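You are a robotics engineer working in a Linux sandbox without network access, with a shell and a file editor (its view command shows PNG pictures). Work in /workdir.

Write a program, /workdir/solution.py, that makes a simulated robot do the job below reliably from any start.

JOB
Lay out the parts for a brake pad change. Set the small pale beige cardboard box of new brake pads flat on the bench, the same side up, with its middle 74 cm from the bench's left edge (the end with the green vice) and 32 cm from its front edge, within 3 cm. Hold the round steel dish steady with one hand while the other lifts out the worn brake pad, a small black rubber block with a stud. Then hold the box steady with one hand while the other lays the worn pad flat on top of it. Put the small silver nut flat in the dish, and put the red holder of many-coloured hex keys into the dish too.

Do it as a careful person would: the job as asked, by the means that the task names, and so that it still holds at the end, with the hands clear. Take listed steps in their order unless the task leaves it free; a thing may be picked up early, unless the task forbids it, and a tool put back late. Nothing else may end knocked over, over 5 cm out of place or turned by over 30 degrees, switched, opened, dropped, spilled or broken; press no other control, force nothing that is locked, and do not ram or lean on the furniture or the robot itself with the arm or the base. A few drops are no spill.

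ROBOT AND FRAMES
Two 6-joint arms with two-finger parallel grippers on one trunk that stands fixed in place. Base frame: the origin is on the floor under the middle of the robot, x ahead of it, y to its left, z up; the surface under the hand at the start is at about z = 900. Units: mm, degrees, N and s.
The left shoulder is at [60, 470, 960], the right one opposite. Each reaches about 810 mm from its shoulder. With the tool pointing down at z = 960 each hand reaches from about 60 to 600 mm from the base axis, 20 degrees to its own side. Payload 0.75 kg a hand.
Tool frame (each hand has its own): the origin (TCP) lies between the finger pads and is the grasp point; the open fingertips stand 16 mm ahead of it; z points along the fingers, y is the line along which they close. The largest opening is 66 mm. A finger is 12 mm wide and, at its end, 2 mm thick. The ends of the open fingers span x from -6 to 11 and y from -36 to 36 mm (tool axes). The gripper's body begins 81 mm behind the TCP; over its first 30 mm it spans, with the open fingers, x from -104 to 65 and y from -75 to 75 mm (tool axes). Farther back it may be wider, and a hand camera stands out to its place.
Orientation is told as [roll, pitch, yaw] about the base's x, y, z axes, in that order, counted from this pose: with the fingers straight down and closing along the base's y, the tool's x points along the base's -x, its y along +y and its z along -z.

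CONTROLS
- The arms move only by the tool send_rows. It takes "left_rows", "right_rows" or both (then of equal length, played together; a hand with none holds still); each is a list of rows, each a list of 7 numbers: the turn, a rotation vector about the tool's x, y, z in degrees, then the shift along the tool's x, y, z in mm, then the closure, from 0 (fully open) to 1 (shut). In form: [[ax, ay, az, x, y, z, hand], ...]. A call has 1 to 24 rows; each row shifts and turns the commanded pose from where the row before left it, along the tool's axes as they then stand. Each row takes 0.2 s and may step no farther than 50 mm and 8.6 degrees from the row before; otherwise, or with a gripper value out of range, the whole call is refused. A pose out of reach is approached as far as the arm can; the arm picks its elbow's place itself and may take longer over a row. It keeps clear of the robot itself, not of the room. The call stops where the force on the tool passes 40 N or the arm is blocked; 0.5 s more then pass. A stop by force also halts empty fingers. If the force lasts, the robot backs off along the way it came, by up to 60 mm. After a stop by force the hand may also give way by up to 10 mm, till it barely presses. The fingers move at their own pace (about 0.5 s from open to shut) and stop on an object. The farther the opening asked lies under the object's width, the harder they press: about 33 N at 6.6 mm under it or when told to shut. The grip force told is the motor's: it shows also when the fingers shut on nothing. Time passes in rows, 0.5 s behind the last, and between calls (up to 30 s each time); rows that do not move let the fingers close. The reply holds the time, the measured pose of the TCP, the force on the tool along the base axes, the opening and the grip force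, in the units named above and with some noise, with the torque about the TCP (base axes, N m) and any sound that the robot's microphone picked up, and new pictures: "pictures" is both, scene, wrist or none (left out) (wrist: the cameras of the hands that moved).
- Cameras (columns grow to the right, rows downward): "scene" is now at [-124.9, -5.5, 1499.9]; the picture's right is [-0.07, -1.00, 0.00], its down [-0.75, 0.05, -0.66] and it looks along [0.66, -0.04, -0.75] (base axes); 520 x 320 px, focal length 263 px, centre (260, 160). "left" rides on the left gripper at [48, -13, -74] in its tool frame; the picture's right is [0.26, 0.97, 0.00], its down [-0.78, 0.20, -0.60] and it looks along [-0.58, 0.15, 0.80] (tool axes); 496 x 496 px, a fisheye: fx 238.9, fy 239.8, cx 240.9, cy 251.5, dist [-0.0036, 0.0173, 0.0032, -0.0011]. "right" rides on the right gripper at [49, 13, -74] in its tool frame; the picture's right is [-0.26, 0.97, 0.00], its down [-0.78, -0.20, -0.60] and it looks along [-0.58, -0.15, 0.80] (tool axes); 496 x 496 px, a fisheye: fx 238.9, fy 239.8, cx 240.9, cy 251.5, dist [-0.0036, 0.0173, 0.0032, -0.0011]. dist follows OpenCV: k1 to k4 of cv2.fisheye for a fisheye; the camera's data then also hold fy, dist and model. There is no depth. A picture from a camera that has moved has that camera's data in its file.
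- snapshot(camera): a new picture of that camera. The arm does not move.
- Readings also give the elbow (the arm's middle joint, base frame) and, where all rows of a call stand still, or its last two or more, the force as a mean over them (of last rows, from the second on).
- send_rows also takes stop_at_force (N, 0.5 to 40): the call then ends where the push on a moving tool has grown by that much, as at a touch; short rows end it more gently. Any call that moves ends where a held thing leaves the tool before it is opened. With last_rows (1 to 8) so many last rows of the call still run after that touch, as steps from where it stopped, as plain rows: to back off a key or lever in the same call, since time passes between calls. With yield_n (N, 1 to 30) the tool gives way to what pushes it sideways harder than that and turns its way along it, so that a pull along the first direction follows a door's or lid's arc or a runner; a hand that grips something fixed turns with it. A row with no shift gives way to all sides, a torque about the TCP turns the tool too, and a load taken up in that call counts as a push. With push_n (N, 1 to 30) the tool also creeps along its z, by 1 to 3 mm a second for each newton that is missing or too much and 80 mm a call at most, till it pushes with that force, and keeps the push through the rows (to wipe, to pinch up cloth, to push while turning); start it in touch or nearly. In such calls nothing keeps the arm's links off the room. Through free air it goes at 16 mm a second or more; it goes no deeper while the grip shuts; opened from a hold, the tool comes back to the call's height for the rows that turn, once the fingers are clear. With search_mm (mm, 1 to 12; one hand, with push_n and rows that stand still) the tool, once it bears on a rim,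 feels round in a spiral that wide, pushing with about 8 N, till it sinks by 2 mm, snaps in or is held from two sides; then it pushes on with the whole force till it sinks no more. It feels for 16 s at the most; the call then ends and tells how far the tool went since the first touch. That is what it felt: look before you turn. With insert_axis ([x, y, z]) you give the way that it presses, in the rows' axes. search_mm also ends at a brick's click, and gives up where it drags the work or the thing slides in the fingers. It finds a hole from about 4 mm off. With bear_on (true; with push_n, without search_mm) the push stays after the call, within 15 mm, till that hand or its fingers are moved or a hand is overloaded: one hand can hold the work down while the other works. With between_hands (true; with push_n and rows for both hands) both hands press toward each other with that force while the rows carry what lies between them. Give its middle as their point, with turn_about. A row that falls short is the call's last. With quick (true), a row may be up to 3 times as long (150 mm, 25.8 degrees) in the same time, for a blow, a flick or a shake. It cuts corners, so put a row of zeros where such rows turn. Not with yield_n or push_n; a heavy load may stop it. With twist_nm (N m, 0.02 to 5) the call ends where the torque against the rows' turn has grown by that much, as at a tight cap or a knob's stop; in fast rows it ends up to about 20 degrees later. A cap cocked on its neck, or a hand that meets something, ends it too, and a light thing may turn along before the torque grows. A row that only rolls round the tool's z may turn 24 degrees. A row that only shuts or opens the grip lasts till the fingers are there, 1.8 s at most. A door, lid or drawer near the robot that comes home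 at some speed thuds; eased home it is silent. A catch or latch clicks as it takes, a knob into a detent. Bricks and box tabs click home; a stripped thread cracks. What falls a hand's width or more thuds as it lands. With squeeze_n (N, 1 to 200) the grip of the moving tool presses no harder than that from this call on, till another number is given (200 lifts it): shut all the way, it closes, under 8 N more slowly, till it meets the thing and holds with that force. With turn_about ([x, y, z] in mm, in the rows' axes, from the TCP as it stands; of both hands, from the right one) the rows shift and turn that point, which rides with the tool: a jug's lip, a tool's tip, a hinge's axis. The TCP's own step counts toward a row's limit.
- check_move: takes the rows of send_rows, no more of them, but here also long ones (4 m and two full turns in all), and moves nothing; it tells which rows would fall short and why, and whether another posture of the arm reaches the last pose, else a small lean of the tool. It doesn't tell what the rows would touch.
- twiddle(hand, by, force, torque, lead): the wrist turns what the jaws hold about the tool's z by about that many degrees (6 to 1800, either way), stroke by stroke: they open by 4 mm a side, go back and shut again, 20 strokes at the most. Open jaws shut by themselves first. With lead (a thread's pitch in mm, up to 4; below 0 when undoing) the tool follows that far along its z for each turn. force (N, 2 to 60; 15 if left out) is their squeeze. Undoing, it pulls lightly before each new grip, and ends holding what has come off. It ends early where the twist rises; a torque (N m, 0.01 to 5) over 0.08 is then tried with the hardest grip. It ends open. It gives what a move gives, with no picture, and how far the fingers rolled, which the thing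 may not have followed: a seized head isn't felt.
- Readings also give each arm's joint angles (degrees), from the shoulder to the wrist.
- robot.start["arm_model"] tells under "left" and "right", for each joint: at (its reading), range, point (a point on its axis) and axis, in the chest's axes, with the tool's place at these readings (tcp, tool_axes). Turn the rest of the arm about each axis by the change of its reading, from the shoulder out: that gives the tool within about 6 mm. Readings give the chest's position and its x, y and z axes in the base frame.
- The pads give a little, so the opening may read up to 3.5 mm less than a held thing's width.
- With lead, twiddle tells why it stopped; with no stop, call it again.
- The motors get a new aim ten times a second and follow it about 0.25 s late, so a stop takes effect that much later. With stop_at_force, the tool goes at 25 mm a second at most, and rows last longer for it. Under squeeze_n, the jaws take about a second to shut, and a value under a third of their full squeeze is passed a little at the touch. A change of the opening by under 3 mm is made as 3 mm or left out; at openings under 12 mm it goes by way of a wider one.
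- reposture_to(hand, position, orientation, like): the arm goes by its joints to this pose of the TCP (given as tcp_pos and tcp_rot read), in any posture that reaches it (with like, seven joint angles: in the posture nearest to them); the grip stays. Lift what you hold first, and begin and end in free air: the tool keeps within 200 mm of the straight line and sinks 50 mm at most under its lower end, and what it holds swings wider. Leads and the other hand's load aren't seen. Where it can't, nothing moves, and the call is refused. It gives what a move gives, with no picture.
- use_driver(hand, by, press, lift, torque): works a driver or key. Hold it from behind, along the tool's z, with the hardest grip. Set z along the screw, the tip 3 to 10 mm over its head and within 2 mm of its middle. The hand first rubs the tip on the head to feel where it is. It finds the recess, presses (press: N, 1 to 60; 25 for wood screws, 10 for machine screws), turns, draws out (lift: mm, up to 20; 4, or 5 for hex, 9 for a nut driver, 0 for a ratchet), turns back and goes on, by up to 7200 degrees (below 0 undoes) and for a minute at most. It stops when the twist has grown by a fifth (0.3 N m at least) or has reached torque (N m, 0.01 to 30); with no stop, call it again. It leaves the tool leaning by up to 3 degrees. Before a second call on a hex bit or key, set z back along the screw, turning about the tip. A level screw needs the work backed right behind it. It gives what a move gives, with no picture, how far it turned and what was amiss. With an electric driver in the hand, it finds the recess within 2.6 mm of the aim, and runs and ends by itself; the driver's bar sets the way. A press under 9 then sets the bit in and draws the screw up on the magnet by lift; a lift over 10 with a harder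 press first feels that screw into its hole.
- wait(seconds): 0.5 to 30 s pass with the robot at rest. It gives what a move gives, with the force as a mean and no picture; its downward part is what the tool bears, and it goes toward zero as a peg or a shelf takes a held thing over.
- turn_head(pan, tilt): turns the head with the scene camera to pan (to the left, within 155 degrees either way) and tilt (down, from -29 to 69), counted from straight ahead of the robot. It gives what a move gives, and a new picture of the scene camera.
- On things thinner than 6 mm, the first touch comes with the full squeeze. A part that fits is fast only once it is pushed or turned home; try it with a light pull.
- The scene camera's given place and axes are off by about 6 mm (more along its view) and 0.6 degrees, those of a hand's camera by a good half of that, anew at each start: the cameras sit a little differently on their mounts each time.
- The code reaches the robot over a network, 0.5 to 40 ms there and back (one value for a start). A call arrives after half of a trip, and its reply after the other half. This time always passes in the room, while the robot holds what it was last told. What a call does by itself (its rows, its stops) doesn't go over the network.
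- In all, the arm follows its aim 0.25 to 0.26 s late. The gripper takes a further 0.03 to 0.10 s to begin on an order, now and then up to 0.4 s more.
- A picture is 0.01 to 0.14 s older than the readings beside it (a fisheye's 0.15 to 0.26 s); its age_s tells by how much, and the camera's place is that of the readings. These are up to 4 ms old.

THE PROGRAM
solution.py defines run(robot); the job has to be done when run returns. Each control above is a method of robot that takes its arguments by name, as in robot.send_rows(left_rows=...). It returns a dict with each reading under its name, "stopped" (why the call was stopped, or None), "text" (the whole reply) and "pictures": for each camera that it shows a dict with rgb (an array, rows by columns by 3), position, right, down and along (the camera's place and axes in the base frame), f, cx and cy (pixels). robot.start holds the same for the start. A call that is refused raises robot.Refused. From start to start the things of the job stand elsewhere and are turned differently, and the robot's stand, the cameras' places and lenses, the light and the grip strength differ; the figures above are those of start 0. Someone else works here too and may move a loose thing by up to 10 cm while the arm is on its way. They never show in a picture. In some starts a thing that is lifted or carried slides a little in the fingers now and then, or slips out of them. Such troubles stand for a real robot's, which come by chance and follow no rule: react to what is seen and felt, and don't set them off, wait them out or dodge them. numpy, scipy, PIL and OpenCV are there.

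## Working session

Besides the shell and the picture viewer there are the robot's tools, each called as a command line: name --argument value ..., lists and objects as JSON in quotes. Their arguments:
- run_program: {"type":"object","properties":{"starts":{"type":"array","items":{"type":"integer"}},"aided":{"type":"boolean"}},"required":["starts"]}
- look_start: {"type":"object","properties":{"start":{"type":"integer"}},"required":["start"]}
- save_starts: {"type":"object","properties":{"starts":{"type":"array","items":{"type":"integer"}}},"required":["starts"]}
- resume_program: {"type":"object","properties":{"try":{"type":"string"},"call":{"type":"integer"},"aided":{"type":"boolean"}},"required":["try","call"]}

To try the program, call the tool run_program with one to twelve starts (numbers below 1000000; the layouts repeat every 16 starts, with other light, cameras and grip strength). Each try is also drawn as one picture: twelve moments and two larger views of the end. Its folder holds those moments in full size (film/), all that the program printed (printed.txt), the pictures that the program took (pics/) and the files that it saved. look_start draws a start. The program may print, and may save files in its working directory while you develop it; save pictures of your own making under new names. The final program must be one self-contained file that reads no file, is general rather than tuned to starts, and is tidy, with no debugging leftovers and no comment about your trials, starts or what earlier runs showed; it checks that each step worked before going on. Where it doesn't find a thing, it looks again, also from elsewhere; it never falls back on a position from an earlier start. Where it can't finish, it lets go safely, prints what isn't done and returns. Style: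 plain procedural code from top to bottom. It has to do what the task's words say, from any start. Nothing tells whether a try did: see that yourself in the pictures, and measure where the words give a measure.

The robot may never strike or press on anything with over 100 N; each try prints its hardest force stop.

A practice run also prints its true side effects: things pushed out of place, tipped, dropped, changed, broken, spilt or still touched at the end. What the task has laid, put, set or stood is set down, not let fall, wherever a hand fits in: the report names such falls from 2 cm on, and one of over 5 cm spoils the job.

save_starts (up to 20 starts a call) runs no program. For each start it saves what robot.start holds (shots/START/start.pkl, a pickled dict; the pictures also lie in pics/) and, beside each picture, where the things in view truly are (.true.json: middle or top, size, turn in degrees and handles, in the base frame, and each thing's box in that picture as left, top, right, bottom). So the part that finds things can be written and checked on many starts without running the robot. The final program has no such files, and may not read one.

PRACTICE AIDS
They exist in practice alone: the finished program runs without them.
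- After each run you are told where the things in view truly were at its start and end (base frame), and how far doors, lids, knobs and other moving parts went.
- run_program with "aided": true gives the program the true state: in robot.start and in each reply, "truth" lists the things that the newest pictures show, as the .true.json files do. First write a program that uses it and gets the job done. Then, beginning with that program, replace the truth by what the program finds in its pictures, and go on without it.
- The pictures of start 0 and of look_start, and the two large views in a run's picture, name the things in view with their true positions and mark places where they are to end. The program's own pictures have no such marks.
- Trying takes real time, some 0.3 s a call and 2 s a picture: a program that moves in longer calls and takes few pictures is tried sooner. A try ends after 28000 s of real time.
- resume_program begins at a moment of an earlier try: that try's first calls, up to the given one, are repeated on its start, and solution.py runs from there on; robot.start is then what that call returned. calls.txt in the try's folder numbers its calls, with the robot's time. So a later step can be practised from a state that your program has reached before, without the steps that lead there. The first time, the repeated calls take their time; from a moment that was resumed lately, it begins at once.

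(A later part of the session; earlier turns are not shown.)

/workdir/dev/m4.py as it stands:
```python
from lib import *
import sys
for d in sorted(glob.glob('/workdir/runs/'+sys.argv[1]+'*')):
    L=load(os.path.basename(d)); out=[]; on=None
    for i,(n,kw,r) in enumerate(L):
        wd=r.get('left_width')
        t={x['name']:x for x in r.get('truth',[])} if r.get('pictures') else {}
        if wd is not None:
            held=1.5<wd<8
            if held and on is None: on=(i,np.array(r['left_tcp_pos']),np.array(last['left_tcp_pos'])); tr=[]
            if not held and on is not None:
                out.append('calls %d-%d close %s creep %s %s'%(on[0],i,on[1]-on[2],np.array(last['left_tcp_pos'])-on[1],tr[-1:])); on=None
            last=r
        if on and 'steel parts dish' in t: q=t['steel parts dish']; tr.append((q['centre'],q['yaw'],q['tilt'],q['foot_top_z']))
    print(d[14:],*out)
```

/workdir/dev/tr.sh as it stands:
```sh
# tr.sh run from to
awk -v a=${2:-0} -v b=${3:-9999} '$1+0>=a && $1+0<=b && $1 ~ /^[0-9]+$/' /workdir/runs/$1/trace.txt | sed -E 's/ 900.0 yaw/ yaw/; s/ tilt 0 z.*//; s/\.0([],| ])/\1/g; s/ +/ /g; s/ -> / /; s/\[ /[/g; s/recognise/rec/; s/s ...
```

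run_program --starts '[48,49,50,51,52,53,54,57,58,60,61,63]' --aided true

```text
start 48: the program ran to its end; ended at 446 s after 206 calls; force stops 0; side effects: none; picture: runs/018_start48/film.png
truly, at the start (base frame, mm): brake pad box middle [390.0, 223.0, 916.0], turned -90.0 degrees; service bench top top [680.0, -100.0, 900.0], turned -90.0 degrees; steel parts dish middle [420.0, -20.0, 921.0], turned -90.0 degrees; worn brake block middle [430.0, -20.0, 919.0], turned -90.0 degrees; nut middle [504.0, 166.0, 904.0], turned 13.0 degrees; hex key set middle [502.0, -220.0, 914.0], turned 78.0 degrees; small sprocket middle [580.0, 430.0, 901.0], turned -90.0 degrees
truly, at the end (base frame, mm): brake pad box middle [552.0, 55.0, 916.0], turned -79.0 degrees; service bench top top [680.0, -100.0, 900.0], turned -90.0 degrees; steel parts dish middle [427.0, -24.0, 921.0], turned -83.0 degrees; worn brake block middle [563.0, 39.0, 937.0], turned -115.0 degrees; nut middle [448.0, -62.0, 918.0], turned 1.0 degrees; hex key set middle [425.0, -24.0, 928.0], turned 0.0 degrees; sponge middle [350.0, -500.0, 916.0]; bolt middle [350.0, -600.0, 909.0], turned -90.0 degrees; inflator chuck middle [577.0, -385.0, 911.0], turned 90.0 degrees; axle nut spanner middle [573.0, -514.0, 903.0], turned -28.0 degrees; small sprocket middle [580.0, 430.0, 901.0], turned -90.0 degrees; gauge zero key middle [675.0, -427.0, 1087.0], slid to -0.0 (shut 0.0, open 2.0); large sprocket middle [600.0, 540.0, 901.0], turned -90.0 degrees; inflator hose middle [655.0, -285.0, 907.0]; bearing block middle [690.0, 540.0, 928.0], turned -90.0 degrees; chain guard plate middle [570.0, -741.0, 906.0], turned -90.0 degrees
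truly, parts that move: gauge zero key slides from 0 (shut) to 2 (open) mm: -0 at the start, -0 to -0 on the way, -0 at the end; vice jaw slides from 0 (shut) to 70 (open) mm: 44 at the start, 44 to 44 on the way, 44 at the end; cleaner time dial turns from -50 (shut) to 50 (open) degrees: -50 at the start, -50 to -50 on the way, -50 at the end; cleaner lid turns from 0 (shut) to 100 (open) degrees: -0 at the start, -0 to -0 on the way, -0 at the end; cleaner start key slides from 0 (shut) to 2 (open) mm: -0 at the start, -0 to -0 on the way, -0 at the end; inflator plus key slides from 0 (shut) to 2 (open) mm: -0 at the start, -0 to -0 on the way, -0 at the end; inflator start key slides from 0 (shut) to 2 (open) mm: -0 at the start, -0 to -0 on the way, -0 at the end; inflator minus key slides from 0 (shut) to 2 (open) mm: -0 at the start, -0 to -0 on the way, -0 at the end
All parts are laid out.

start 49: the program ran to its end; ended at 436 s after 209 calls; force stops 0; side effects: none; picture: runs/018_start49/film.png
truly, at the start (base frame, mm): brake pad box middle [407.0, 255.0, 916.0], turned -90.0 degrees; service bench top top [680.0, -100.0, 900.0], turned -90.0 degrees; steel parts dish middle [420.0, -20.0, 921.0], turned -90.0 degrees; worn brake block middle [430.0, -20.0, 919.0], turned -90.0 degrees; nut middle [279.0, 145.0, 904.0], turned 128.0 degrees; hex key set middle [496.0, -186.0, 914.0], turned 106.0 degrees
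truly, at the end (base frame, mm): brake pad box middle [554.0, 58.0, 916.0], turned -90.0 degrees; service bench top top [680.0, -100.0, 900.0], turned -90.0 degrees; steel parts dish middle [416.0, -23.0, 921.0], turned -91.0 degrees; worn brake block middle [559.0, 35.0, 937.0], turned -120.0 degrees; nut middle [442.0, -54.0, 918.0], turned 118.0 degrees; hex key set middle [418.0, -22.0, 928.0], turned 9.0 degrees; sponge middle [350.0, -500.0, 916.0]; bolt middle [350.0, -600.0, 909.0], turned -90.0 degrees; inflator chuck middle [577.0, -385.0, 911.0], turned 90.0 degrees; small sprocket middle [580.0, 430.0, 901.0], turned -90.0 degrees; axle nut spanner middle [573.0, -514.0, 903.0], turned -28.0 degrees; gauge zero key middle [675.0, -427.0, 1087.0], slid to -0.0 (shut 0.0, open 2.0); large sprocket middle [600.0, 540.0, 901.0], turned -90.0 degrees; inflator hose middle [655.0, -285.0, 907.0]; bearing block middle [690.0, 540.0, 928.0], turned -90.0 degrees
truly, parts that move: gauge zero key slides from 0 (shut) to 2 (open) mm: -0 at the start, -0 to -0 on the way, -0 at the end; vice jaw slides from 0 (shut) to 70 (open) mm: 44 at the start, 44 to 44 on the way, 44 at the end; vice handle turns from 0 (shut) to 6300 (open) degrees: 3960 at the start, 3960 to 3960 on the way, 3960 at the end; cleaner time dial turns from -50 (shut) to 50 (open) degrees: -50 at the start, -50 to -50 on the way, -50 at the end; cleaner lid turns from 0 (shut) to 100 (open) degrees: -0 at the start, -0 to -0 on the way, -0 at the end; cleaner start key slides from 0 (shut) to 2 (open) mm: -0 at the start, -0 to -0 on the way, -0 at the end; inflator plus key slides from 0 (shut) to 2 (open) mm: -0 at the start, -0 to -0 on the way, -0 at the end; inflator start key slides from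 0 (shut) to 2 (open) mm: -0 at the start, -0 to -0 on the way, -0 at the end
All parts are laid out.

start 50: the program ran to its end; ended at 481 s after 224 calls; force stops 0; side effects: none; picture: runs/018_start50/film.png
truly, at the start (base frame, mm): brake pad box middle [416.0, 183.0, 916.0], turned -90.0 degrees; service bench top top [680.0, -100.0, 900.0], turned -90.0 degrees; steel parts dish middle [420.0, -20.0, 921.0], turned -90.0 degrees; worn brake block middle [430.0, -20.0, 919.0], turned -90.0 degrees; nut middle [318.0, 112.0, 904.0], turned -26.0 degrees; hex key set middle [502.0, -174.0, 914.0], turned 36.0 degrees
truly, at the end (base frame, mm): brake pad box middle [553.0, 63.0, 916.0], turned -84.0 degrees; service bench top top [680.0, -100.0, 900.0], turned -90.0 degrees; steel parts dish middle [420.0, -18.0, 921.0], turned -91.0 degrees; worn brake block middle [563.0, 44.0, 937.0], turned -120.0 degrees; nut middle [438.0, -58.0, 918.0], turned -24.0 degrees; hex key set middle [416.0, -17.0, 928.0], turned 4.0 degrees; sponge middle [350.0, -500.0, 916.0]; bolt middle [350.0, -600.0, 909.0], turned -90.0 degrees; inflator chuck middle [577.0, -386.0, 911.0], turned 90.0 degrees; axle nut spanner middle [573.0, -514.0, 903.0], turned -28.0 degrees; small sprocket middle [580.0, 430.0, 901.0], turned -90.0 degrees; gauge zero key middle [675.0, -427.0, 1087.0], slid to -0.0 (shut 0.0, open 2.0); large sprocket middle [600.0, 540.0, 901.0], turned -90.0 degrees; inflator hose middle [655.0, -285.0, 907.0]; bearing block middle [690.0, 540.0, 928.0], turned -90.0 degrees; chain guard plate middle [570.0, -741.0, 906.0], turned -90.0 degrees
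truly, parts that move: gauge zero key slides from 0 (shut) to 2 (open) mm: -0 at the start, -0 to -0 on the way, -0 at the end; vice jaw slides from 0 (shut) to 70 (open) mm: 44 at the start, 44 to 44 on the way, 44 at the end; cleaner time dial turns from -50 (shut) to 50 (open) degrees: -50 at the start, -50 to -50 on the way, -50 at the end; cleaner start key slides from 0 (shut) to 2 (open) mm: -0 at the start, -0 to -0 on the way, -0 at the end; inflator start key slides from 0 (shut) to 2 (open) mm: -0 at the start, -0 to -0 on the way, -0 at the end; inflator plus key slides from 0 (shut) to 2 (open) mm: -0 at the start, -0 to -0 on the way, -0 at the end; inflator minus key slides from 0 (shut) to 2 (open) mm: -0 at the start, -0 to -0 on the way, -0 at the end; spare drill battery release button slides from 0 (shut) to 3 (open) mm: -0 at the start, -0 to -0 on the way, -0 at the end
The pad slipped out of the right hand.
All parts are laid out.

start 51: the program ran to its end; ended at 492 s after 220 calls; force stops 0; side effects: worn pad tipped; picture: runs/018_start51/film.png
truly, at the start (base frame, mm): brake pad box middle [433.0, 306.0, 916.0], turned -90.0 degrees; service bench top top [680.0, -100.0, 900.0], turned -90.0 degrees; steel parts dish middle [420.0, -20.0, 921.0], turned -90.0 degrees; worn brake block middle [430.0, -20.0, 919.0], turned -90.0 degrees; nut middle [294.0, 96.0, 904.0], turned 53.0 degrees; hex key set middle [510.0, -130.0, 914.0], turned 0.0 degrees; small sprocket middle [580.0, 430.0, 901.0], turned -90.0 degrees
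truly, at the end (base frame, mm): brake pad box middle [553.0, 49.0, 916.0], turned -77.0 degrees; service bench top top [680.0, -100.0, 900.0], turned -90.0 degrees; steel parts dish middle [422.0, -19.0, 921.0], turned -90.0 degrees; worn brake block middle [555.0, 44.0, 937.0], turned -119.0 degrees; nut middle [444.0, -59.0, 918.0], turned 62.0 degrees; hex key set middle [423.0, -19.0, 928.0], turned 60.0 degrees; sponge middle [350.0, -500.0, 916.0]; bolt middle [350.0, -600.0, 909.0], turned -90.0 degrees; inflator chuck middle [577.0, -385.0, 911.0], turned 90.0 degrees; small sprocket middle [580.0, 430.0, 901.0], turned -90.0 degrees; axle nut spanner middle [573.0, -514.0, 903.0], turned -28.0 degrees; large sprocket middle [600.0, 540.0, 901.0], turned -90.0 degrees; gauge zero key middle [675.0, -427.0, 1087.0], slid to -0.0 (shut 0.0, open 2.0); inflator hose middle [655.0, -285.0, 907.0]; bearing block middle [690.0, 540.0, 928.0], turned -90.0 degrees; chain guard plate middle [570.0, -741.0, 906.0], turned -90.0 degrees
truly, parts that move: gauge zero key slides from 0 (shut) to 2 (open) mm: -0 at the start, -0 to -0 on the way, -0 at the end; vice jaw slides from 0 (shut) to 70 (open) mm: 44 at the start, 44 to 44 on the way, 44 at the end; cleaner time dial turns from -50 (shut) to 50 (open) degrees: -50 at the start, -50 to -50 on the way, -50 at the end; cleaner lid turns from 0 (shut) to 100 (open) degrees: -0 at the start, -0 to -0 on the way, -0 at the end; cleaner start key slides from 0 (shut) to 2 (open) mm: -0 at the start, -0 to -0 on the way, -0 at the end; inflator start key slides from 0 (shut) to 2 (open) mm: -0 at the start, -0 to -0 on the way, -0 at the end; inflator plus key slides from 0 (shut) to 2 (open) mm: -0 at the start, -0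 to -0 on the way, -0 at the end; inflator minus key slides from 0 (shut) to 2 (open) mm: -0 at the start, -0 to -0 on the way, -0 at the end
The pad slipped out of the right hand.
No hand can get at the pad.
All parts are laid out.

start 52: the program ran to its end; ended at 415 s after 198 calls; force stops 0; side effects: none; picture: runs/018_start52/film.png
truly, at the start (base frame, mm): brake pad box middle [486.0, 219.0, 916.0], turned -90.0 degrees; service bench top top [680.0, -100.0, 900.0], turned -90.0 degrees; steel parts dish middle [420.0, -20.0, 921.0], turned -90.0 degrees; worn brake block middle [430.0, -20.0, 919.0], turned -90.0 degrees; nut middle [312.0, 210.0, 904.0], turned 53.0 degrees; hex key set middle [510.0, -174.0, 914.0], turned -65.0 degrees; large sprocket middle [600.0, 540.0, 901.0], turned -90.0 degrees
truly, at the end (base frame, mm): brake pad box middle [554.0, 59.0, 916.0], turned -75.0 degrees; service bench top top [680.0, -100.0, 900.0], turned -90.0 degrees; steel parts dish middle [421.0, -19.0, 921.0], turned -89.0 degrees; worn brake block middle [569.0, 38.0, 937.0], turned -121.0 degrees; nut middle [442.0, -56.0, 918.0], turned 62.0 degrees; hex key set middle [421.0, -17.0, 928.0], turned -170.0 degrees; sponge middle [350.0, -500.0, 916.0]; bolt middle [350.0, -600.0, 909.0], turned -90.0 degrees; inflator chuck middle [577.0, -385.0, 911.0], turned 90.0 degrees; axle nut spanner middle [573.0, -514.0, 903.0], turned -28.0 degrees; small sprocket middle [580.0, 430.0, 901.0], turned -90.0 degrees; gauge zero key middle [675.0, -427.0, 1087.0], slid to -0.0 (shut 0.0, open 2.0); large sprocket middle [600.0, 540.0, 901.0], turned -90.0 degrees; inflator hose middle [655.0, -285.0, 907.0]; bearing block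 middle [690.0, 540.0, 928.0], turned -90.0 degrees; chain guard plate middle [570.0, -741.0, 906.0], turned -90.0 degrees
truly, parts that move: gauge zero key slides from 0 (shut) to 2 (open) mm: -0 at the start, -0 to -0 on the way, -0 at the end; vice jaw slides from 0 (shut) to 70 (open) mm: 44 at the start, 44 to 44 on the way, 44 at the end; cleaner time dial turns from -50 (shut) to 50 (open) degrees: -50 at the start, -50 to -50 on the way, -50 at the end; cleaner start key slides from 0 (shut) to 2 (open) mm: -0 at the start, -0 to -0 on the way, -0 at the end; inflator plus key slides from 0 (shut) to 2 (open) mm: -0 at the start, -0 to -0 on the way, -0 at the end; inflator start key slides from 0 (shut) to 2 (open) mm: -0 at the start, -0 to -0 on the way, -0 at the end; inflator minus key slides from 0 (shut) to 2 (open) mm: -0 at the start, -0 to -0 on the way, -0 at the end; spare drill battery release button slides from 0 (shut) to 3 (open) mm: -0 at the start, -0 to -0 on the way, -0 at the end
The nut slipped out of the left hand.
All parts are laid out.

start 53: the program ran to its end; ended at 381 s after 175 calls; force stops 0; side effects: nut was let fall 4 cm into its place; picture: runs/018_start53/film.png
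truly, at the start (base frame, mm): brake pad box middle [470.0, 136.0, 916.0], turned -90.0 degrees; service bench top top [680.0, -100.0, 900.0], turned -90.0 degrees; steel parts dish middle [420.0, -20.0, 921.0], turned -90.0 degrees; worn brake block middle [430.0, -20.0, 919.0], turned -90.0 degrees; nut middle [274.0, 102.0, 904.0], turned 11.0 degrees; hex key set middle [496.0, -220.0, 914.0], turned -78.0 degrees; sponge middle [350.0, -500.0, 916.0]
truly, at the end (base frame, mm): brake pad box middle [554.0, 58.0, 916.0], turned -79.0 degrees; service bench top top [680.0, -100.0, 900.0], turned -90.0 degrees; steel parts dish middle [422.0, -18.0, 921.0], turned -89.0 degrees; worn brake block middle [564.0, 36.0, 937.0], turned -120.0 degrees; nut middle [382.0, 6.0, 918.0], turned 4.0 degrees; hex key set middle [421.0, -19.0, 928.0], turned -90.0 degrees; sponge middle [350.0, -500.0, 916.0]; bolt middle [350.0, -600.0, 909.0], turned -90.0 degrees; inflator chuck middle [577.0, -386.0, 911.0], turned 90.0 degrees; small sprocket middle [580.0, 430.0, 901.0], turned -90.0 degrees; axle nut spanner middle [573.0, -514.0, 903.0], turned -28.0 degrees; large sprocket middle [600.0, 540.0, 901.0], turned -90.0 degrees; gauge zero key middle [675.0, -427.0, 1087.0], slid to -0.0 (shut 0.0, open 2.0); inflator hose middle [655.0, -285.0, 907.0]; bearing block middle [690.0, 540.0, 928.0], turned -90.0 degrees; chain guard plate middle [570.0, -741.0, 906.0], turned -90.0 degrees
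truly, parts that move: vice jaw slides from 0 (shut) to 70 (open) mm: 44 at the start, 44 to 44 on the way, 44 at the end; vice handle turns from 0 (shut) to 6300 (open) degrees: 3960 at the start, 3960 to 3960 on the way, 3960 at the end; cleaner time dial turns from -50 (shut) to 50 (open) degrees: -50 at the start, -50 to -50 on the way, -50 at the end; cleaner lid turns from 0 (shut) to 100 (open) degrees: -0 at the start, -0 to -0 on the way, -0 at the end; cleaner start key slides from 0 (shut) to 2 (open) mm: -0 at the start, -0 to -0 on the way, -0 at the end; gauge zero key slides from 0 (shut) to 2 (open) mm: -0 at the start, -0 to -0 on the way, -0 at the end; inflator start key slides from 0 (shut) to 2 (open) mm: -0 at the start, -0 to -0 on the way, -0 at the end; inflator plus key slides from 0 (shut) to 2 (open) mm: -0 at the start, -0 to -0 on the way, -0 at the end
The nut slipped out of the left hand.
All parts are laid out.

start 54: the program ran to its end; ended at 2259 s after 955 calls; force stops 0; side effects: none; picture: runs/018_start54/film.png
truly, at the start (base frame, mm): brake pad box middle [414.0, 165.0, 916.0], turned -90.0 degrees; service bench top top [680.0, -100.0, 900.0], turned -90.0 degrees; steel parts dish middle [420.0, -20.0, 921.0], turned -90.0 degrees; worn brake block middle [430.0, -20.0, 919.0], turned -90.0 degrees; nut middle [311.0, 150.0, 904.0], turned 141.0 degrees; hex key set middle [495.0, -208.0, 914.0], turned -16.0 degrees; small sprocket middle [580.0, 430.0, 901.0], turned -90.0 degrees; sponge middle [350.0, -500.0, 916.0]
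truly, at the end (base frame, mm): brake pad box middle [557.0, 47.0, 916.0], turned -79.0 degrees; service bench top top [680.0, -100.0, 900.0], turned -90.0 degrees; steel parts dish middle [419.0, -20.0, 921.0], turned -90.0 degrees; worn brake block middle [572.0, 36.0, 937.0], turned -115.0 degrees; nut middle [438.0, -52.0, 918.0], turned 122.0 degrees; hex key set middle [471.0, -197.0, 918.0], turned 15.0 degrees; sponge middle [350.0, -500.0, 916.0]; bolt middle [350.0, -600.0, 909.0], turned -90.0 degrees; inflator chuck middle [577.0, -385.0, 911.0], turned 90.0 degrees; small sprocket middle [580.0, 430.0, 901.0], turned -90.0 degrees; axle nut spanner middle [573.0, -514.0, 903.0], turned -28.0 degrees; large sprocket middle [600.0, 540.0, 901.0], turned -90.0 degrees; gauge zero key middle [675.0, -427.0, 1087.0], slid to -0.0 (shut 0.0, open 2.0); inflator hose middle [655.0, -285.0, 907.0]; bearing block middle [690.0, 540.0, 928.0], turned -90.0 degrees; chain guard plate middle [570.0, -741.0, 906.0], turned -90.0 degrees
truly, parts that move: gauge zero key slides from 0 (shut) to 2 (open) mm: -0 at the start, -0 to -0 on the way, -0 at the end; vice jaw slides from 0 (shut) to 70 (open) mm: 44 at the start, 44 to 44 on the way, 44 at the end; cleaner time dial turns from -50 (shut) to 50 (open) degrees: -50 at the start, -50 to -50 on the way, -50 at the end; cleaner start key slides from 0 (shut) to 2 (open) mm: -0 at the start, -0 to -0 on the way, -0 at the end; inflator start key slides from 0 (shut) to 2 (open) mm: -0 at the start, -0 to -0 on the way, -0 at the end; inflator plus key slides from 0 (shut) to 2 (open) mm: -0 at the start, -0 to -0 on the way, -0 at the end; inflator minus key slides from 0 (shut) to 2 (open) mm: -0 at the start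, -0 to -0 on the way, -0 at the end; spare drill battery release button slides from 0 (shut) to 3 (open) mm: -0 at the start, -0 to -0 on the way, -0 at the end
The keys slipped out of the right hand.
The keys could not be gripped.
The keys could not be gripped.
The keys could not be gripped.
The keys could not be gripped.
The keys could not be gripped.
The keys could not be gripped.
The keys could not be gripped.
The keys could not be gripped.
The keys could not be gripped.
The keys could not be gripped.
The keys could not be gripped.
The keys could not be gripped.
Not done: putting the hex keys in the dish

start 57: the program ran to its end; ended at 614 s after 276 calls; force stops 0; side effects: worn pad tipped; picture: runs/018_start57/film.png
truly, at the start (base frame, mm): brake pad box middle [411.0, 129.0, 916.0], turned -90.0 degrees; service bench top top [680.0, -100.0, 900.0], turned -90.0 degrees; steel parts dish middle [420.0, -20.0, 921.0], turned -90.0 degrees; worn brake block middle [430.0, -20.0, 919.0], turned -90.0 degrees; nut middle [337.0, 190.0, 904.0], turned -145.0 degrees; hex key set middle [501.0, -251.0, 914.0], turned 131.0 degrees
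truly, at the end (base frame, mm): brake pad box middle [554.0, 56.0, 916.0], turned -80.0 degrees; service bench top top [680.0, -100.0, 900.0], turned -90.0 degrees; steel parts dish middle [423.0, -18.0, 921.0], turned -86.0 degrees; worn brake block middle [558.0, 37.0, 937.0], turned -127.0 degrees; nut middle [447.0, -52.0, 918.0], turned -162.0 degrees; hex key set middle [426.0, -22.0, 928.0], turned -169.0 degrees; sponge middle [350.0, -500.0, 916.0]; bolt middle [350.0, -600.0, 909.0], turned -90.0 degrees; inflator chuck middle [577.0, -385.0, 911.0], turned 90.0 degrees; small sprocket middle [580.0, 430.0, 901.0], turned -90.0 degrees; axle nut spanner middle [573.0, -514.0, 903.0], turned -28.0 degrees; gauge zero key middle [675.0, -427.0, 1087.0], slid to -0.0 (shut 0.0, open 2.0); large sprocket middle [600.0, 540.0, 901.0], turned -90.0 degrees; inflator hose middle [655.0, -285.0, 907.0]; bearing block middle [690.0, 540.0, 928.0], turned -90.0 degrees
truly, parts that move: gauge zero key slides from 0 (shut) to 2 (open) mm: -0 at the start, -0 to -0 on the way, -0 at the end; vice jaw slides from 0 (shut) to 70 (open) mm: 44 at the start, 44 to 44 on the way, 44 at the end; cleaner time dial turns from -50 (shut) to 50 (open) degrees: -50 at the start, -50 to -50 on the way, -50 at the end; cleaner start key slides from 0 (shut) to 2 (open) mm: -0 at the start, -0 to -0 on the way, -0 at the end; inflator start key slides from 0 (shut) to 2 (open) mm: -0 at the start, -0 to -0 on the way, -0 at the end; inflator plus key slides from 0 (shut) to 2 (open) mm: -0 at the start, -0 to -0 on the way, -0 at the end; inflator minus key slides from 0 (shut) to 2 (open) mm: -0 at the start, -0 to -0 on the way, -0 at the end; spare drill battery release button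 slides from 0 (shut) to 3 (open) mm: -0 at the start, -0 to -0 on the way, -0 at the end
The pad slipped out of the right hand.
The keys slipped out of the right hand.
All parts are laid out.

start 58: the program ran to its end; ended at 459 s after 206 calls; force stops 0; side effects: none; picture: runs/018_start58/film.png
truly, at the start (base frame, mm): brake pad box middle [400.0, 173.0, 916.0], turned -90.0 degrees; service bench top top [680.0, -100.0, 900.0], turned -90.0 degrees; steel parts dish middle [420.0, -20.0, 921.0], turned -90.0 degrees; worn brake block middle [430.0, -20.0, 919.0], turned -90.0 degrees; nut middle [458.0, 145.0, 904.0], turned -141.0 degrees; hex key set middle [508.0, -210.0, 914.0], turned 99.0 degrees; small sprocket middle [580.0, 430.0, 901.0], turned -90.0 degrees; sponge middle [350.0, -500.0, 916.0]
truly, at the end (base frame, mm): brake pad box middle [554.0, 56.0, 916.0], turned -81.0 degrees; service bench top top [680.0, -100.0, 900.0], turned -90.0 degrees; steel parts dish middle [420.0, -19.0, 921.0], turned -90.0 degrees; worn brake block middle [568.0, 40.0, 937.0], turned -120.0 degrees; nut middle [443.0, -60.0, 918.0], turned -117.0 degrees; hex key set middle [418.0, -19.0, 928.0], turned 0.0 degrees; sponge middle [350.0, -500.0, 916.0]; bolt middle [350.0, -600.0, 909.0], turned -90.0 degrees; inflator chuck middle [577.0, -386.0, 911.0], turned 90.0 degrees; axle nut spanner middle [573.0, -514.0, 903.0], turned -28.0 degrees; small sprocket middle [580.0, 430.0, 901.0], turned -90.0 degrees; gauge zero key middle [675.0, -427.0, 1087.0], slid to -0.0 (shut 0.0, open 2.0); large sprocket middle [600.0, 540.0, 901.0], turned -90.0 degrees; inflator hose middle [655.0, -285.0, 907.0]; bearing block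 middle [690.0, 540.0, 928.0], turned -90.0 degrees; chain guard plate middle [570.0, -741.0, 906.0], turned -90.0 degrees
truly, parts that move: gauge zero key slides from 0 (shut) to 2 (open) mm: -0 at the start, -0 to -0 on the way, -0 at the end; vice jaw slides from 0 (shut) to 70 (open) mm: 44 at the start, 44 to 44 on the way, 44 at the end; cleaner time dial turns from -50 (shut) to 50 (open) degrees: -50 at the start, -50 to -50 on the way, -50 at the end; cleaner start key slides from 0 (shut) to 2 (open) mm: -0 at the start, -0 to -0 on the way, -0 at the end; inflator plus key slides from 0 (shut) to 2 (open) mm: -0 at the start, -0 to -0 on the way, -0 at the end; inflator start key slides from 0 (shut) to 2 (open) mm: -0 at the start, -0 to -0 on the way, -0 at the end; inflator minus key slides from 0 (shut) to 2 (open) mm: -0 at the start, -0 to -0 on the way, -0 at the end; spare drill battery release button slides from 0 (shut) to 3 (open) mm: -0 at the start, -0 to -0 on the way, -0 at the end
The nut slipped out of the left hand.
All parts are laid out.

start 60: the program ran to its end; ended at 659 s after 208 calls; force stops 0; side effects: none; picture: runs/018_start60/film.png
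truly, at the start (base frame, mm): brake pad box middle [424.0, 170.0, 916.0], turned -90.0 degrees; service bench top top [680.0, -100.0, 900.0], turned -90.0 degrees; steel parts dish middle [420.0, -20.0, 921.0], turned -90.0 degrees; worn brake block middle [430.0, -20.0, 919.0], turned -90.0 degrees; nut middle [487.0, 228.0, 904.0], turned 117.0 degrees; hex key set middle [502.0, -175.0, 914.0], turned -116.0 degrees; small sprocket middle [580.0, 430.0, 901.0], turned -90.0 degrees
truly, at the end (base frame, mm): brake pad box middle [589.0, -32.0, 916.0], turned -81.0 degrees; service bench top top [680.0, -100.0, 900.0], turned -90.0 degrees; steel parts dish middle [423.0, -19.0, 921.0], turned -87.0 degrees; worn brake block middle [489.0, -125.0, 905.0], turned -129.0 degrees; nut middle [487.0, 228.0, 904.0], turned 117.0 degrees; hex key set middle [506.0, -172.0, 914.0], turned -117.0 degrees; sponge middle [350.0, -500.0, 916.0]; bolt middle [350.0, -600.0, 909.0], turned -90.0 degrees; inflator chuck middle [577.0, -385.0, 911.0], turned 90.0 degrees; small sprocket middle [580.0, 430.0, 901.0], turned -90.0 degrees; axle nut spanner middle [573.0, -514.0, 903.0], turned -28.0 degrees; gauge zero key middle [675.0, -427.0, 1087.0], slid to -0.0 (shut 0.0, open 2.0); large sprocket middle [600.0, 540.0, 901.0], turned -90.0 degrees; inflator hose middle [655.0, -285.0, 907.0]; bearing block middle [690.0, 540.0, 928.0], turned -90.0 degrees; chain guard plate middle [570.0, -741.0, 906.0], turned -90.0 degrees
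truly, parts that move: gauge zero key slides from 0 (shut) to 2 (open) mm: -0 at the start, -0 to -0 on the way, -0 at the end; vice jaw slides from 0 (shut) to 70 (open) mm: 44 at the start, 44 to 44 on the way, 44 at the end; vice handle turns from 0 (shut) to 6300 (open) degrees: 3960 at the start, 3960 to 3960 on the way, 3960 at the end; cleaner time dial turns from -50 (shut) to 50 (open) degrees: -50 at the start, -50 to -50 on the way, -50 at the end; cleaner lid turns from 0 (shut) to 100 (open) degrees: -0 at the start, -0 to -0 on the way, -0 at the end; cleaner start key slides from 0 (shut) to 2 (open) mm: -0 at the start, -0 to -0 on the way, -0 at the end; inflator plus key slides from 0 (shut) to 2 (open) mm: -0 at the start, -0 to -0 on the way, -0 at the end; inflator start key slides from 0 (shut) to 2 (open) mm: -0 at the start, -0 to -0 on the way, -0 at the end
No hand can get at the box.
No hand can get at the box.
No hand can get at the box.
No hand can get at the box.
No hand can get at the box.
No hand can get at the box.
No hand can get at the box.
No hand can get at the box.
No hand can get at the box.
No hand can get at the box.
No hand can get at the box.
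No hand can get at the box.
No hand can get at the box.
No hand can get at the box.
No hand can get at the box.
Not done: laying the worn pad on the box; putting the nut in the dish; putting the hex keys in the dish

start 61: the program ran to its end; ended at 558 s after 251 calls; force stops 0; side effects: none; picture: runs/018_start61/film.png
truly, at the start (base frame, mm): brake pad box middle [432.0, 218.0, 916.0], turned -90.0 degrees; service bench top top [680.0, -100.0, 900.0], turned -90.0 degrees; steel parts dish middle [420.0, -20.0, 921.0], turned -90.0 degrees; worn brake block middle [430.0, -20.0, 919.0], turned -90.0 degrees; nut middle [394.0, 80.0, 904.0], turned -114.0 degrees; hex key set middle [510.0, -130.0, 914.0], turned 0.0 degrees
truly, at the end (base frame, mm): brake pad box middle [555.0, 56.0, 916.0], turned -81.0 degrees; service bench top top [680.0, -100.0, 900.0], turned -90.0 degrees; steel parts dish middle [433.0, -27.0, 921.0], turned -78.0 degrees; worn brake block middle [571.0, 34.0, 937.0], turned -120.0 degrees; nut middle [452.0, -63.0, 918.0], turned -119.0 degrees; hex key set middle [434.0, -25.0, 928.0], turned 60.0 degrees; sponge middle [350.0, -500.0, 916.0]; bolt middle [350.0, -600.0, 909.0], turned -90.0 degrees; inflator chuck middle [577.0, -385.0, 911.0], turned 90.0 degrees; small sprocket middle [580.0, 430.0, 901.0], turned -90.0 degrees; axle nut spanner middle [573.0, -514.0, 903.0], turned -28.0 degrees; gauge zero key middle [675.0, -427.0, 1087.0], slid to -0.0 (shut 0.0, open 2.0); large sprocket middle [600.0, 540.0, 901.0], turned -90.0 degrees; inflator hose middle [655.0, -285.0, 907.0]; bearing block middle [690.0, 540.0, 928.0], turned -90.0 degrees; chain guard plate middle [570.0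, -741.0, 906.0], turned -90.0 degrees
truly, parts that move: vice jaw slides from 0 (shut) to 70 (open) mm: 44 at the start, 44 to 44 on the way, 44 at the end; vice handle turns from 0 (shut) to 6300 (open) degrees: 3960 at the start, 3960 to 3960 on the way, 3960 at the end; cleaner start key slides from 0 (shut) to 2 (open) mm: -0 at the start, -0 to -0 on the way, -0 at the end; cleaner time dial turns from -50 (shut) to 50 (open) degrees: -50 at the start, -50 to -50 on the way, -50 at the end; cleaner lid turns from 0 (shut) to 100 (open) degrees: -0 at the start, -0 to -0 on the way, -0 at the end; gauge zero key slides from 0 (shut) to 2 (open) mm: -0 at the start, -0 to -0 on the way, -0 at the end; inflator start key slides from 0 (shut) to 2 (open) mm: -0 at the start, -0 to -0 on the way, -0 at the end; inflator plus key slides from 0 (shut) to 2 (open) mm: -0 at the start, -0 to -0 on the way, -0 at the end
The pad slipped out of the right hand.
All parts are laid out.

start 63: the program ran to its end; ended at 376 s after 144 calls; force stops 0; side effects: worn pad tipped; worn pad was dropped, not set down; picture: runs/018_start63/film.png
truly, at the start (base frame, mm): brake pad box middle [380.0, 213.0, 916.0], turned -90.0 degrees; service bench top top [680.0, -100.0, 900.0], turned -90.0 degrees; steel parts dish middle [420.0, -20.0, 921.0], turned -90.0 degrees; worn brake block middle [430.0, -20.0, 919.0], turned -90.0 degrees; nut middle [512.0, 148.0, 904.0], turned 107.0 degrees; hex key set middle [510.0, -130.0, 914.0], turned 0.0 degrees
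truly, at the end (base frame, mm): brake pad box middle [552.0, 49.0, 916.0], turned -80.0 degrees; service bench top top [680.0, -100.0, 900.0], turned -90.0 degrees; steel parts dish middle [419.0, -20.0, 921.0], turned -91.0 degrees; worn brake block middle [501.0, 17.0, 905.0], turned -72.0 degrees; nut middle [512.0, 148.0, 904.0], turned 107.0 degrees; hex key set middle [510.0, -130.0, 914.0], turned 0.0 degrees; sponge middle [350.0, -500.0, 916.0]; bolt middle [350.0, -600.0, 909.0], turned -90.0 degrees; inflator chuck middle [577.0, -385.0, 911.0], turned 90.0 degrees; small sprocket middle [580.0, 430.0, 901.0], turned -90.0 degrees; axle nut spanner middle [573.0, -514.0, 903.0], turned -28.0 degrees; large sprocket middle [600.0, 540.0, 901.0], turned -90.0 degrees; gauge zero key middle [675.0, -427.0, 1087.0], slid to -0.0 (shut 0.0, open 2.0); inflator hose middle [655.0, -285.0, 907.0]; bearing block middle [690.0, 540.0, 928.0], turned -90.0 degrees; chain guard plate middle [570.0, -741.0, 906.0], turned -90.0 degrees
truly, parts that move: gauge zero key slides from 0 (shut) to 2 (open) mm: -0 at the start, -0 to -0 on the way, -0 at the end; vice jaw slides from 0 (shut) to 70 (open) mm: 44 at the start, 44 to 44 on the way, 44 at the end; vice handle turns from 0 (shut) to 6300 (open) degrees: 3960 at the start, 3960 to 3960 on the way, 3960 at the end; cleaner start key slides from 0 (shut) to 2 (open) mm: -0 at the start, -0 to -0 on the way, -0 at the end; cleaner time dial turns from -50 (shut) to 50 (open) degrees: -50 at the start, -50 to -50 on the way, -50 at the end; inflator minus key slides from 0 (shut) to 2 (open) mm: -0 at the start, -0 to -0 on the way, -0 at the end; inflator start key slides from 0 (shut) to 2 (open) mm: -0 at the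 start, -0 to -0 on the way, -0 at the end; inflator plus key slides from 0 (shut) to 2 (open) mm: -0 at the start, -0 to -0 on the way, -0 at the end
The pad slipped out of the right hand.
No hand can get at the pad.
No hand can get at the pad.
No hand can get at the pad.
No hand can get at the pad.
No hand can get at the pad.
No hand can get at the pad.
No hand can get at the pad.
No hand can get at the pad.
No hand can get at the pad.
No hand can get at the pad.
No hand can get at the pad.
No hand can get at the pad.
No hand can get at the pad.
No hand can get at the pad.
Not done: laying the worn pad on the box; putting the nut in the dish; putting the hex keys in the dish
```

```bash
cd /workdir/dev; grep -H -E 'PRINT.*(slipped|injected)' /workdir/runs/01[2-8]*/trace.txt | sed 's/.*runs.//; s/.trace.txt//; s/  */ /g' | cut -c1-110; W=150 sh tr.sh 018_start54 136 180
```

```text
014_start1: 168 PRINT The keys slipped out of the right hand.
015_start3: 150 PRINT The keys slipped out of the right hand.
017_start21: 147 PRINT The keys slipped out of the right hand.
017_start22: 161 PRINT The keys slipped out of the right hand.
018_start48: 110 PRINT injected drop at [407.8 -27.4 950.3]
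018_start49: 131 PRINT injected drop at [547.4 42.3 931.9]
018_start50: 107 PRINT injected drop at [547.7 35.6 960. ]
018_start50: 110 PRINT The pad slipped out of the right hand.
018_start51: 98 PRINT injected drop at [516.1 -18.5 960.4]
018_start51: 101 PRINT The pad slipped out of the right hand.
018_start52: 128 PRINT injected drop at [378.4 69.7 956.2]
018_start52: 131 PRINT The nut slipped out of the left hand.
018_start53: 126 PRINT injected drop at [386.4 -1.4 960.5]
018_start53: 129 PRINT The nut slipped out of the left hand.
018_start54: 154 PRINT injected drop at [441.7 -71.6 972.5]
018_start54: 157 PRINT The keys slipped out of the right hand.
018_start57: 118 PRINT injected drop at [459.5 -79.1 975.9]
018_start57: 121 PRINT The pad slipped out of the right hand.
018_start57: 236 PRINT The keys slipped out of the right hand.
018_start58: 122 PRINT injected drop at [448.2 49.7 957.7]
018_start58: 125 PRINT The nut slipped out of the left hand.
018_start61: 107 PRINT injected drop at [408.8 -69.9 976.9]
018_start61: 110 PRINT The pad slipped out of the right hand.
018_start63: 92 PRINT injected drop at [533.2 6.8 962.8]
018_start63: 95 PRINT The pad slipped out of the right hand.
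 137 open right 58: 58 force 0.1 
 139 look right off [0. 0.4 -1.8] [0.9 1. 1. ] tip [489.2 -198.9 981.2] 
 139 rec 0.65 keys 495.5 -204 yaw 166.5 | true [495, -208] yaw -16.0
 142 settle 3 calls miss [-1.4 -0.5 -0.4] stretch 494 
 144 look right off [0.3 0.6 -1.7] [0.9 1.1 1.1] tip [486.9 -202.3 942.2] 
 144 rec 0.85 keys 494.5 -203.8 yaw 164.4 | true [495, -208] yaw -16.0
 146 settle 2 calls miss [-0.1 1.9 -0.1] stretch 486 
 147 drive touch miss [-1.5 0.6 -1.2] F [2.5, 2.2, 5.6] 
 148 open right 0: 35.5 force 28.5 
 149 set_down keys
 149 carry [410. -19.2 924.5] az 5 tilt 20 tw 5
 149 low_legs [(6, 18), (13, 58)] 
 151 settle 2 calls miss [-0.6 -0.7 -2.1] stretch 490 
 153 settle 1 calls miss [0.3 0.1 1.8] stretch 517 
 154 PRINT injected drop at [441.7 -71.6 972.5]
 157 PRINT The keys slipped out of the right hand.
 158 open right 52: 52.2 force 0 
 159 relocate keys
 160 open right 66: 66 force 0 
 162 look right off [1.7 -3.2 -2.2] [0.6 1.3 1. ] tip [410.9 -23.1 1007.4] 
 162 rec 0.00 no keys 418.4 -19.3 914 yaw -175.1 | true [448, -151] yaw 17 tilt 90 z [900, 936] 
 162 find keys [75. 43. 37.] keys 450.1 -152.1 yaw 17.6 | true [448, -151] yaw 17 tilt 90 z [900, 936] (3s)
 162 lies_right ('keys', False) 
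 162 lies_right ('keys', False) 
 162 close_in keys right cost 6.2 [442.5 -154.5 910.5] az 18 tilt 20 tw 18 offset 8 open 58
 164 open right 58: 58 force 0.1 
 166 look right off [0.8 0.1 -2.2] [0.2 1.3 1.1] tip [442.1 -150.6 977.4] 
 166 rec 0.46 no keys 450.1 -152.1 yaw -162.4 | true [448, -151] yaw 17 tilt 90 z [900, 936] 
 166 find keys [43. 36. 28.] None (6s)
 167 relocate keys
 168 open right 66: 66 force 0.1 
 170 look right off [0.9 0. -2.8] [0.1 1.5 1. ] tip [442.8 -151.3 1009.2] 
 170 rec 0.50 no keys 450.1 -152.1 yaw -162.4 | true [448, -151] yaw 17 tilt 90 z [900, 936] 
 170 find keys [44. 33. 32.] None (7s)
 170 search keys
 173 look right off [-0.1 1.6 -2.4] [-0.9 1.5 1. ] tip [469.6 -188.9 1039.3] 
 173 find keys [50. 40. 36.] keys 449.3 -149.4 yaw 16.9 | true [448, -151] yaw 17 tilt 90 z [900, 936] (8s)
 173 close_in False (25s)
 173 close_in keys right cost 6.2 [441.6 -151.7 910.5] az 17 tilt 20 tw 17 offset 8 open 58
 175 open right 58: 58 force 0 
 177 look right off [0.9 0.2 -2.4] [0.4 1.3 1.1] tip [441.9 -154.7 977. ] 
 177 rec 0.43 no keys 449.3 -149.4 yaw 16.9 | true [448, -151] yaw 17 tilt 90 z [900, 936] 
 177 find keys [48. 34. 28.] keys 457.1 -149.6 yaw 17.1 | true [448, -151] yaw 17 tilt 90 z [900, 936] (8s)
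 178 settle 1 calls miss [0. 0.8 -0.7] stretch 476 
 180 look right off [1.3 -0.2 -1.8] [0. 1.4 1. ] tip [449.7 -151.7 941.5] 
 180 rec 0.56 no keys 457.1 -149.6 yaw 17.1 | true [448, -151] yaw 17 tilt 90 z [900, 936] 
 180 find keys [46. 42. 36.] keys 457 -143.8 yaw 24.1 | true [448, -151] yaw 17 tilt 90 z [900, 936] (7s)
```

```bash
cd /workdir/dev; W=150 sh tr.sh 018_start60 70 100; python3 m4.py 018 | cut -c1-250
```

```text
 72 look right off [-4. -0.8 1.7] [-0.2 -0.7 -0.8] tip [415.2 -35.9 1036.3] 
 72 rec 0.98 dish 417.2 -18.9 yaw 0 | true [420, -20] yaw -90 tilt 3 z [898, 948] 
 72 rec 0.83 pad 416.4 -20.4 914 yaw 89.6 | true [430, -20] yaw -90 tilt 3 z [915, 928] 
 73 settle 1 calls miss [-0.1 0.5 0.6] stretch 508 
 75 look right NL off [-4. -0.8 1.7] [-0.2 -0.7 -0.8] tip [416.2 -33.8 938.3] 
 75 rec 0.97 dish 417.1 -16.6 yaw -0 | true [420, -20] yaw -90 tilt 2 z [898, 947] 
 75 rec 0.96 pad 415.6 -19.3 914 yaw 91.3 | true [430, -20] yaw -90 tilt 2 z [915, 927] 
 79 settle 4 calls miss [0.1 -0.8 -0.7] stretch 505 
 80 drive touch miss [0.6 0.7 3.3] F [-4, -5.9, 8.8] 
 81 open right 0: 10.8 force 32.8 
 82 carry [468.1 -131.2 920.9] az 50 tilt 32 tw 50
 82 low_legs [(11, 58)] 
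 83 settle 1 calls miss [0.7 0.9 3.5] stretch 518 
 84 carry width 10.8 tip [467.1 -131.9 958.6] 
 85 open left 34: 33.8 force 0 
 86 lies_right ('box', True) 
 86 close_in box left cost 0.6 [542.9 93.3 914. ] az -81 tilt 41 tw -81 offset open 66.0
 88 open left 66: 65.9 force 0.1 
 90 look left off [2. 4.3 9.1] [0.7 -3.1 -1.7] tip [544.6 93. 990.6] 
 90 rec 0.92 box 548 54.3 yaw 98.4 | true [552, 56] yaw -81.0
 92 settle 2 calls miss [0.6 0.4 0.3] stretch 541 
 94 look left off [2.1 2.9 8.5] [0.9 -3.4 -2.1] tip [542.9 92.6 945.8] 
 94 rec 0.26 no box 548 54.3 yaw 98.4 | true [589, -32] yaw -81.0
 94 find box [82. 24. 23.] box 588 -32.5 yaw 101.9 | true [589, -32] yaw -81.0
 94 close_in False (5s)
 95 lies_right ('box', False) 
 95 lies_right ('box', False) 
 95 PRINT No hand can get at the box.
 97 open right 27: 27 force 0 
 98 free_hands 3 
 98 search pad
018_start48 calls 63-75 close [-0.1  0.3 -3.6] creep [-0.7 -0.1  1.2] [([419.0, -21.0, 924.0], -90.0, 5, [897.0, 951.0])] calls 85-117 close [ 0.4  0.1 -1. ] creep [-0.3  0.   1.4] [([427.0, -24.0, 921.0], -84.0, 0, [900.0, 942.0])]
018_start49 calls 59-74 close [ 0.8  0.4 -2.4] creep [ 0.2 -0.3  1.8] [([418.0, -20.0, 923.0], -92.0, 2, [898.0, 947.0])]
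018_start50 calls 72-91 close [ 1.1  0.1 -2.4] creep [0.2 0.  2.8] [([418.0, -19.0, 922.0], -92.0, 1, [899.0, 944.0])]
018_start51 calls 68-85 close [-0.2 -1.  -1.3] creep [1.4 0.2 0.8] [([420.0, -19.0, 921.0], -91.0, 0, [900.0, 942.0])]
018_start52 calls 62-80 close [-0.3 -0.6 -2.4] creep [0.3 0.2 1.3] [([420.0, -19.0, 921.0], -90.0, 0, [900.0, 942.0])]
018_start53 calls 62-81 close [ 0.4 -0.4 -1.1] creep [0.9 0.4 1. ] [([420.0, -19.0, 921.0], -90.0, 0, [900.0, 942.0])]
018_start54 calls 59-80 close [ 0.2 -0.1 -0.3] creep [0.  0.  0.3] [([420.0, -20.0, 921.0], -90.0, 0, [900.0, 942.0])]
018_start57 calls 64-77 close [-0.3  0.5 -2.6] creep [-0.4 -0.4  1.2] [([420.0, -18.0, 922.0], -89.0, 2, [898.0, 947.0])] calls 92-124 close [ 0.4 -0.4 -0.6] creep [-1.6 -0.2  1.6] [([427.0, -21.0, 922.0], -82.0, 2, [899.0, 946.0])] calls 138-168 clo
018_start58 calls 60-80 close [-0.8 -0.4 -2.5] creep [-1.   0.2  0.5] [([419.0, -19.0, 921.0], -90.0, 0, [900.0, 942.0])]
018_start60 calls 64-85 close [ 0.2  0.8 -2. ] creep [0.  0.2 1.7] [([420.0, -20.0, 923.0], -90.0, 2, [898.0, 947.0])]
018_start61 calls 62-73 close [ 0.6  0.9 -4. ] creep [-0.9 -0.2  1.4] [([419.0, -21.0, 924.0], -91.0, 4, [898.0, 949.0])] calls 84-113 close [0.8 0.3 0. ] creep [ 0.1 -0.1  2.9] [([428.0, -27.0, 922.0], -82.0, 2, [898.0, 946.0])] calls 130-157 close 
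018_start63 calls 62-79 close [-0.6  1.  -4.7] creep [ 0.  -0.7  1.7] [([419.0, -20.0, 922.0], -91.0, 1, [899.0, 944.0])]
```

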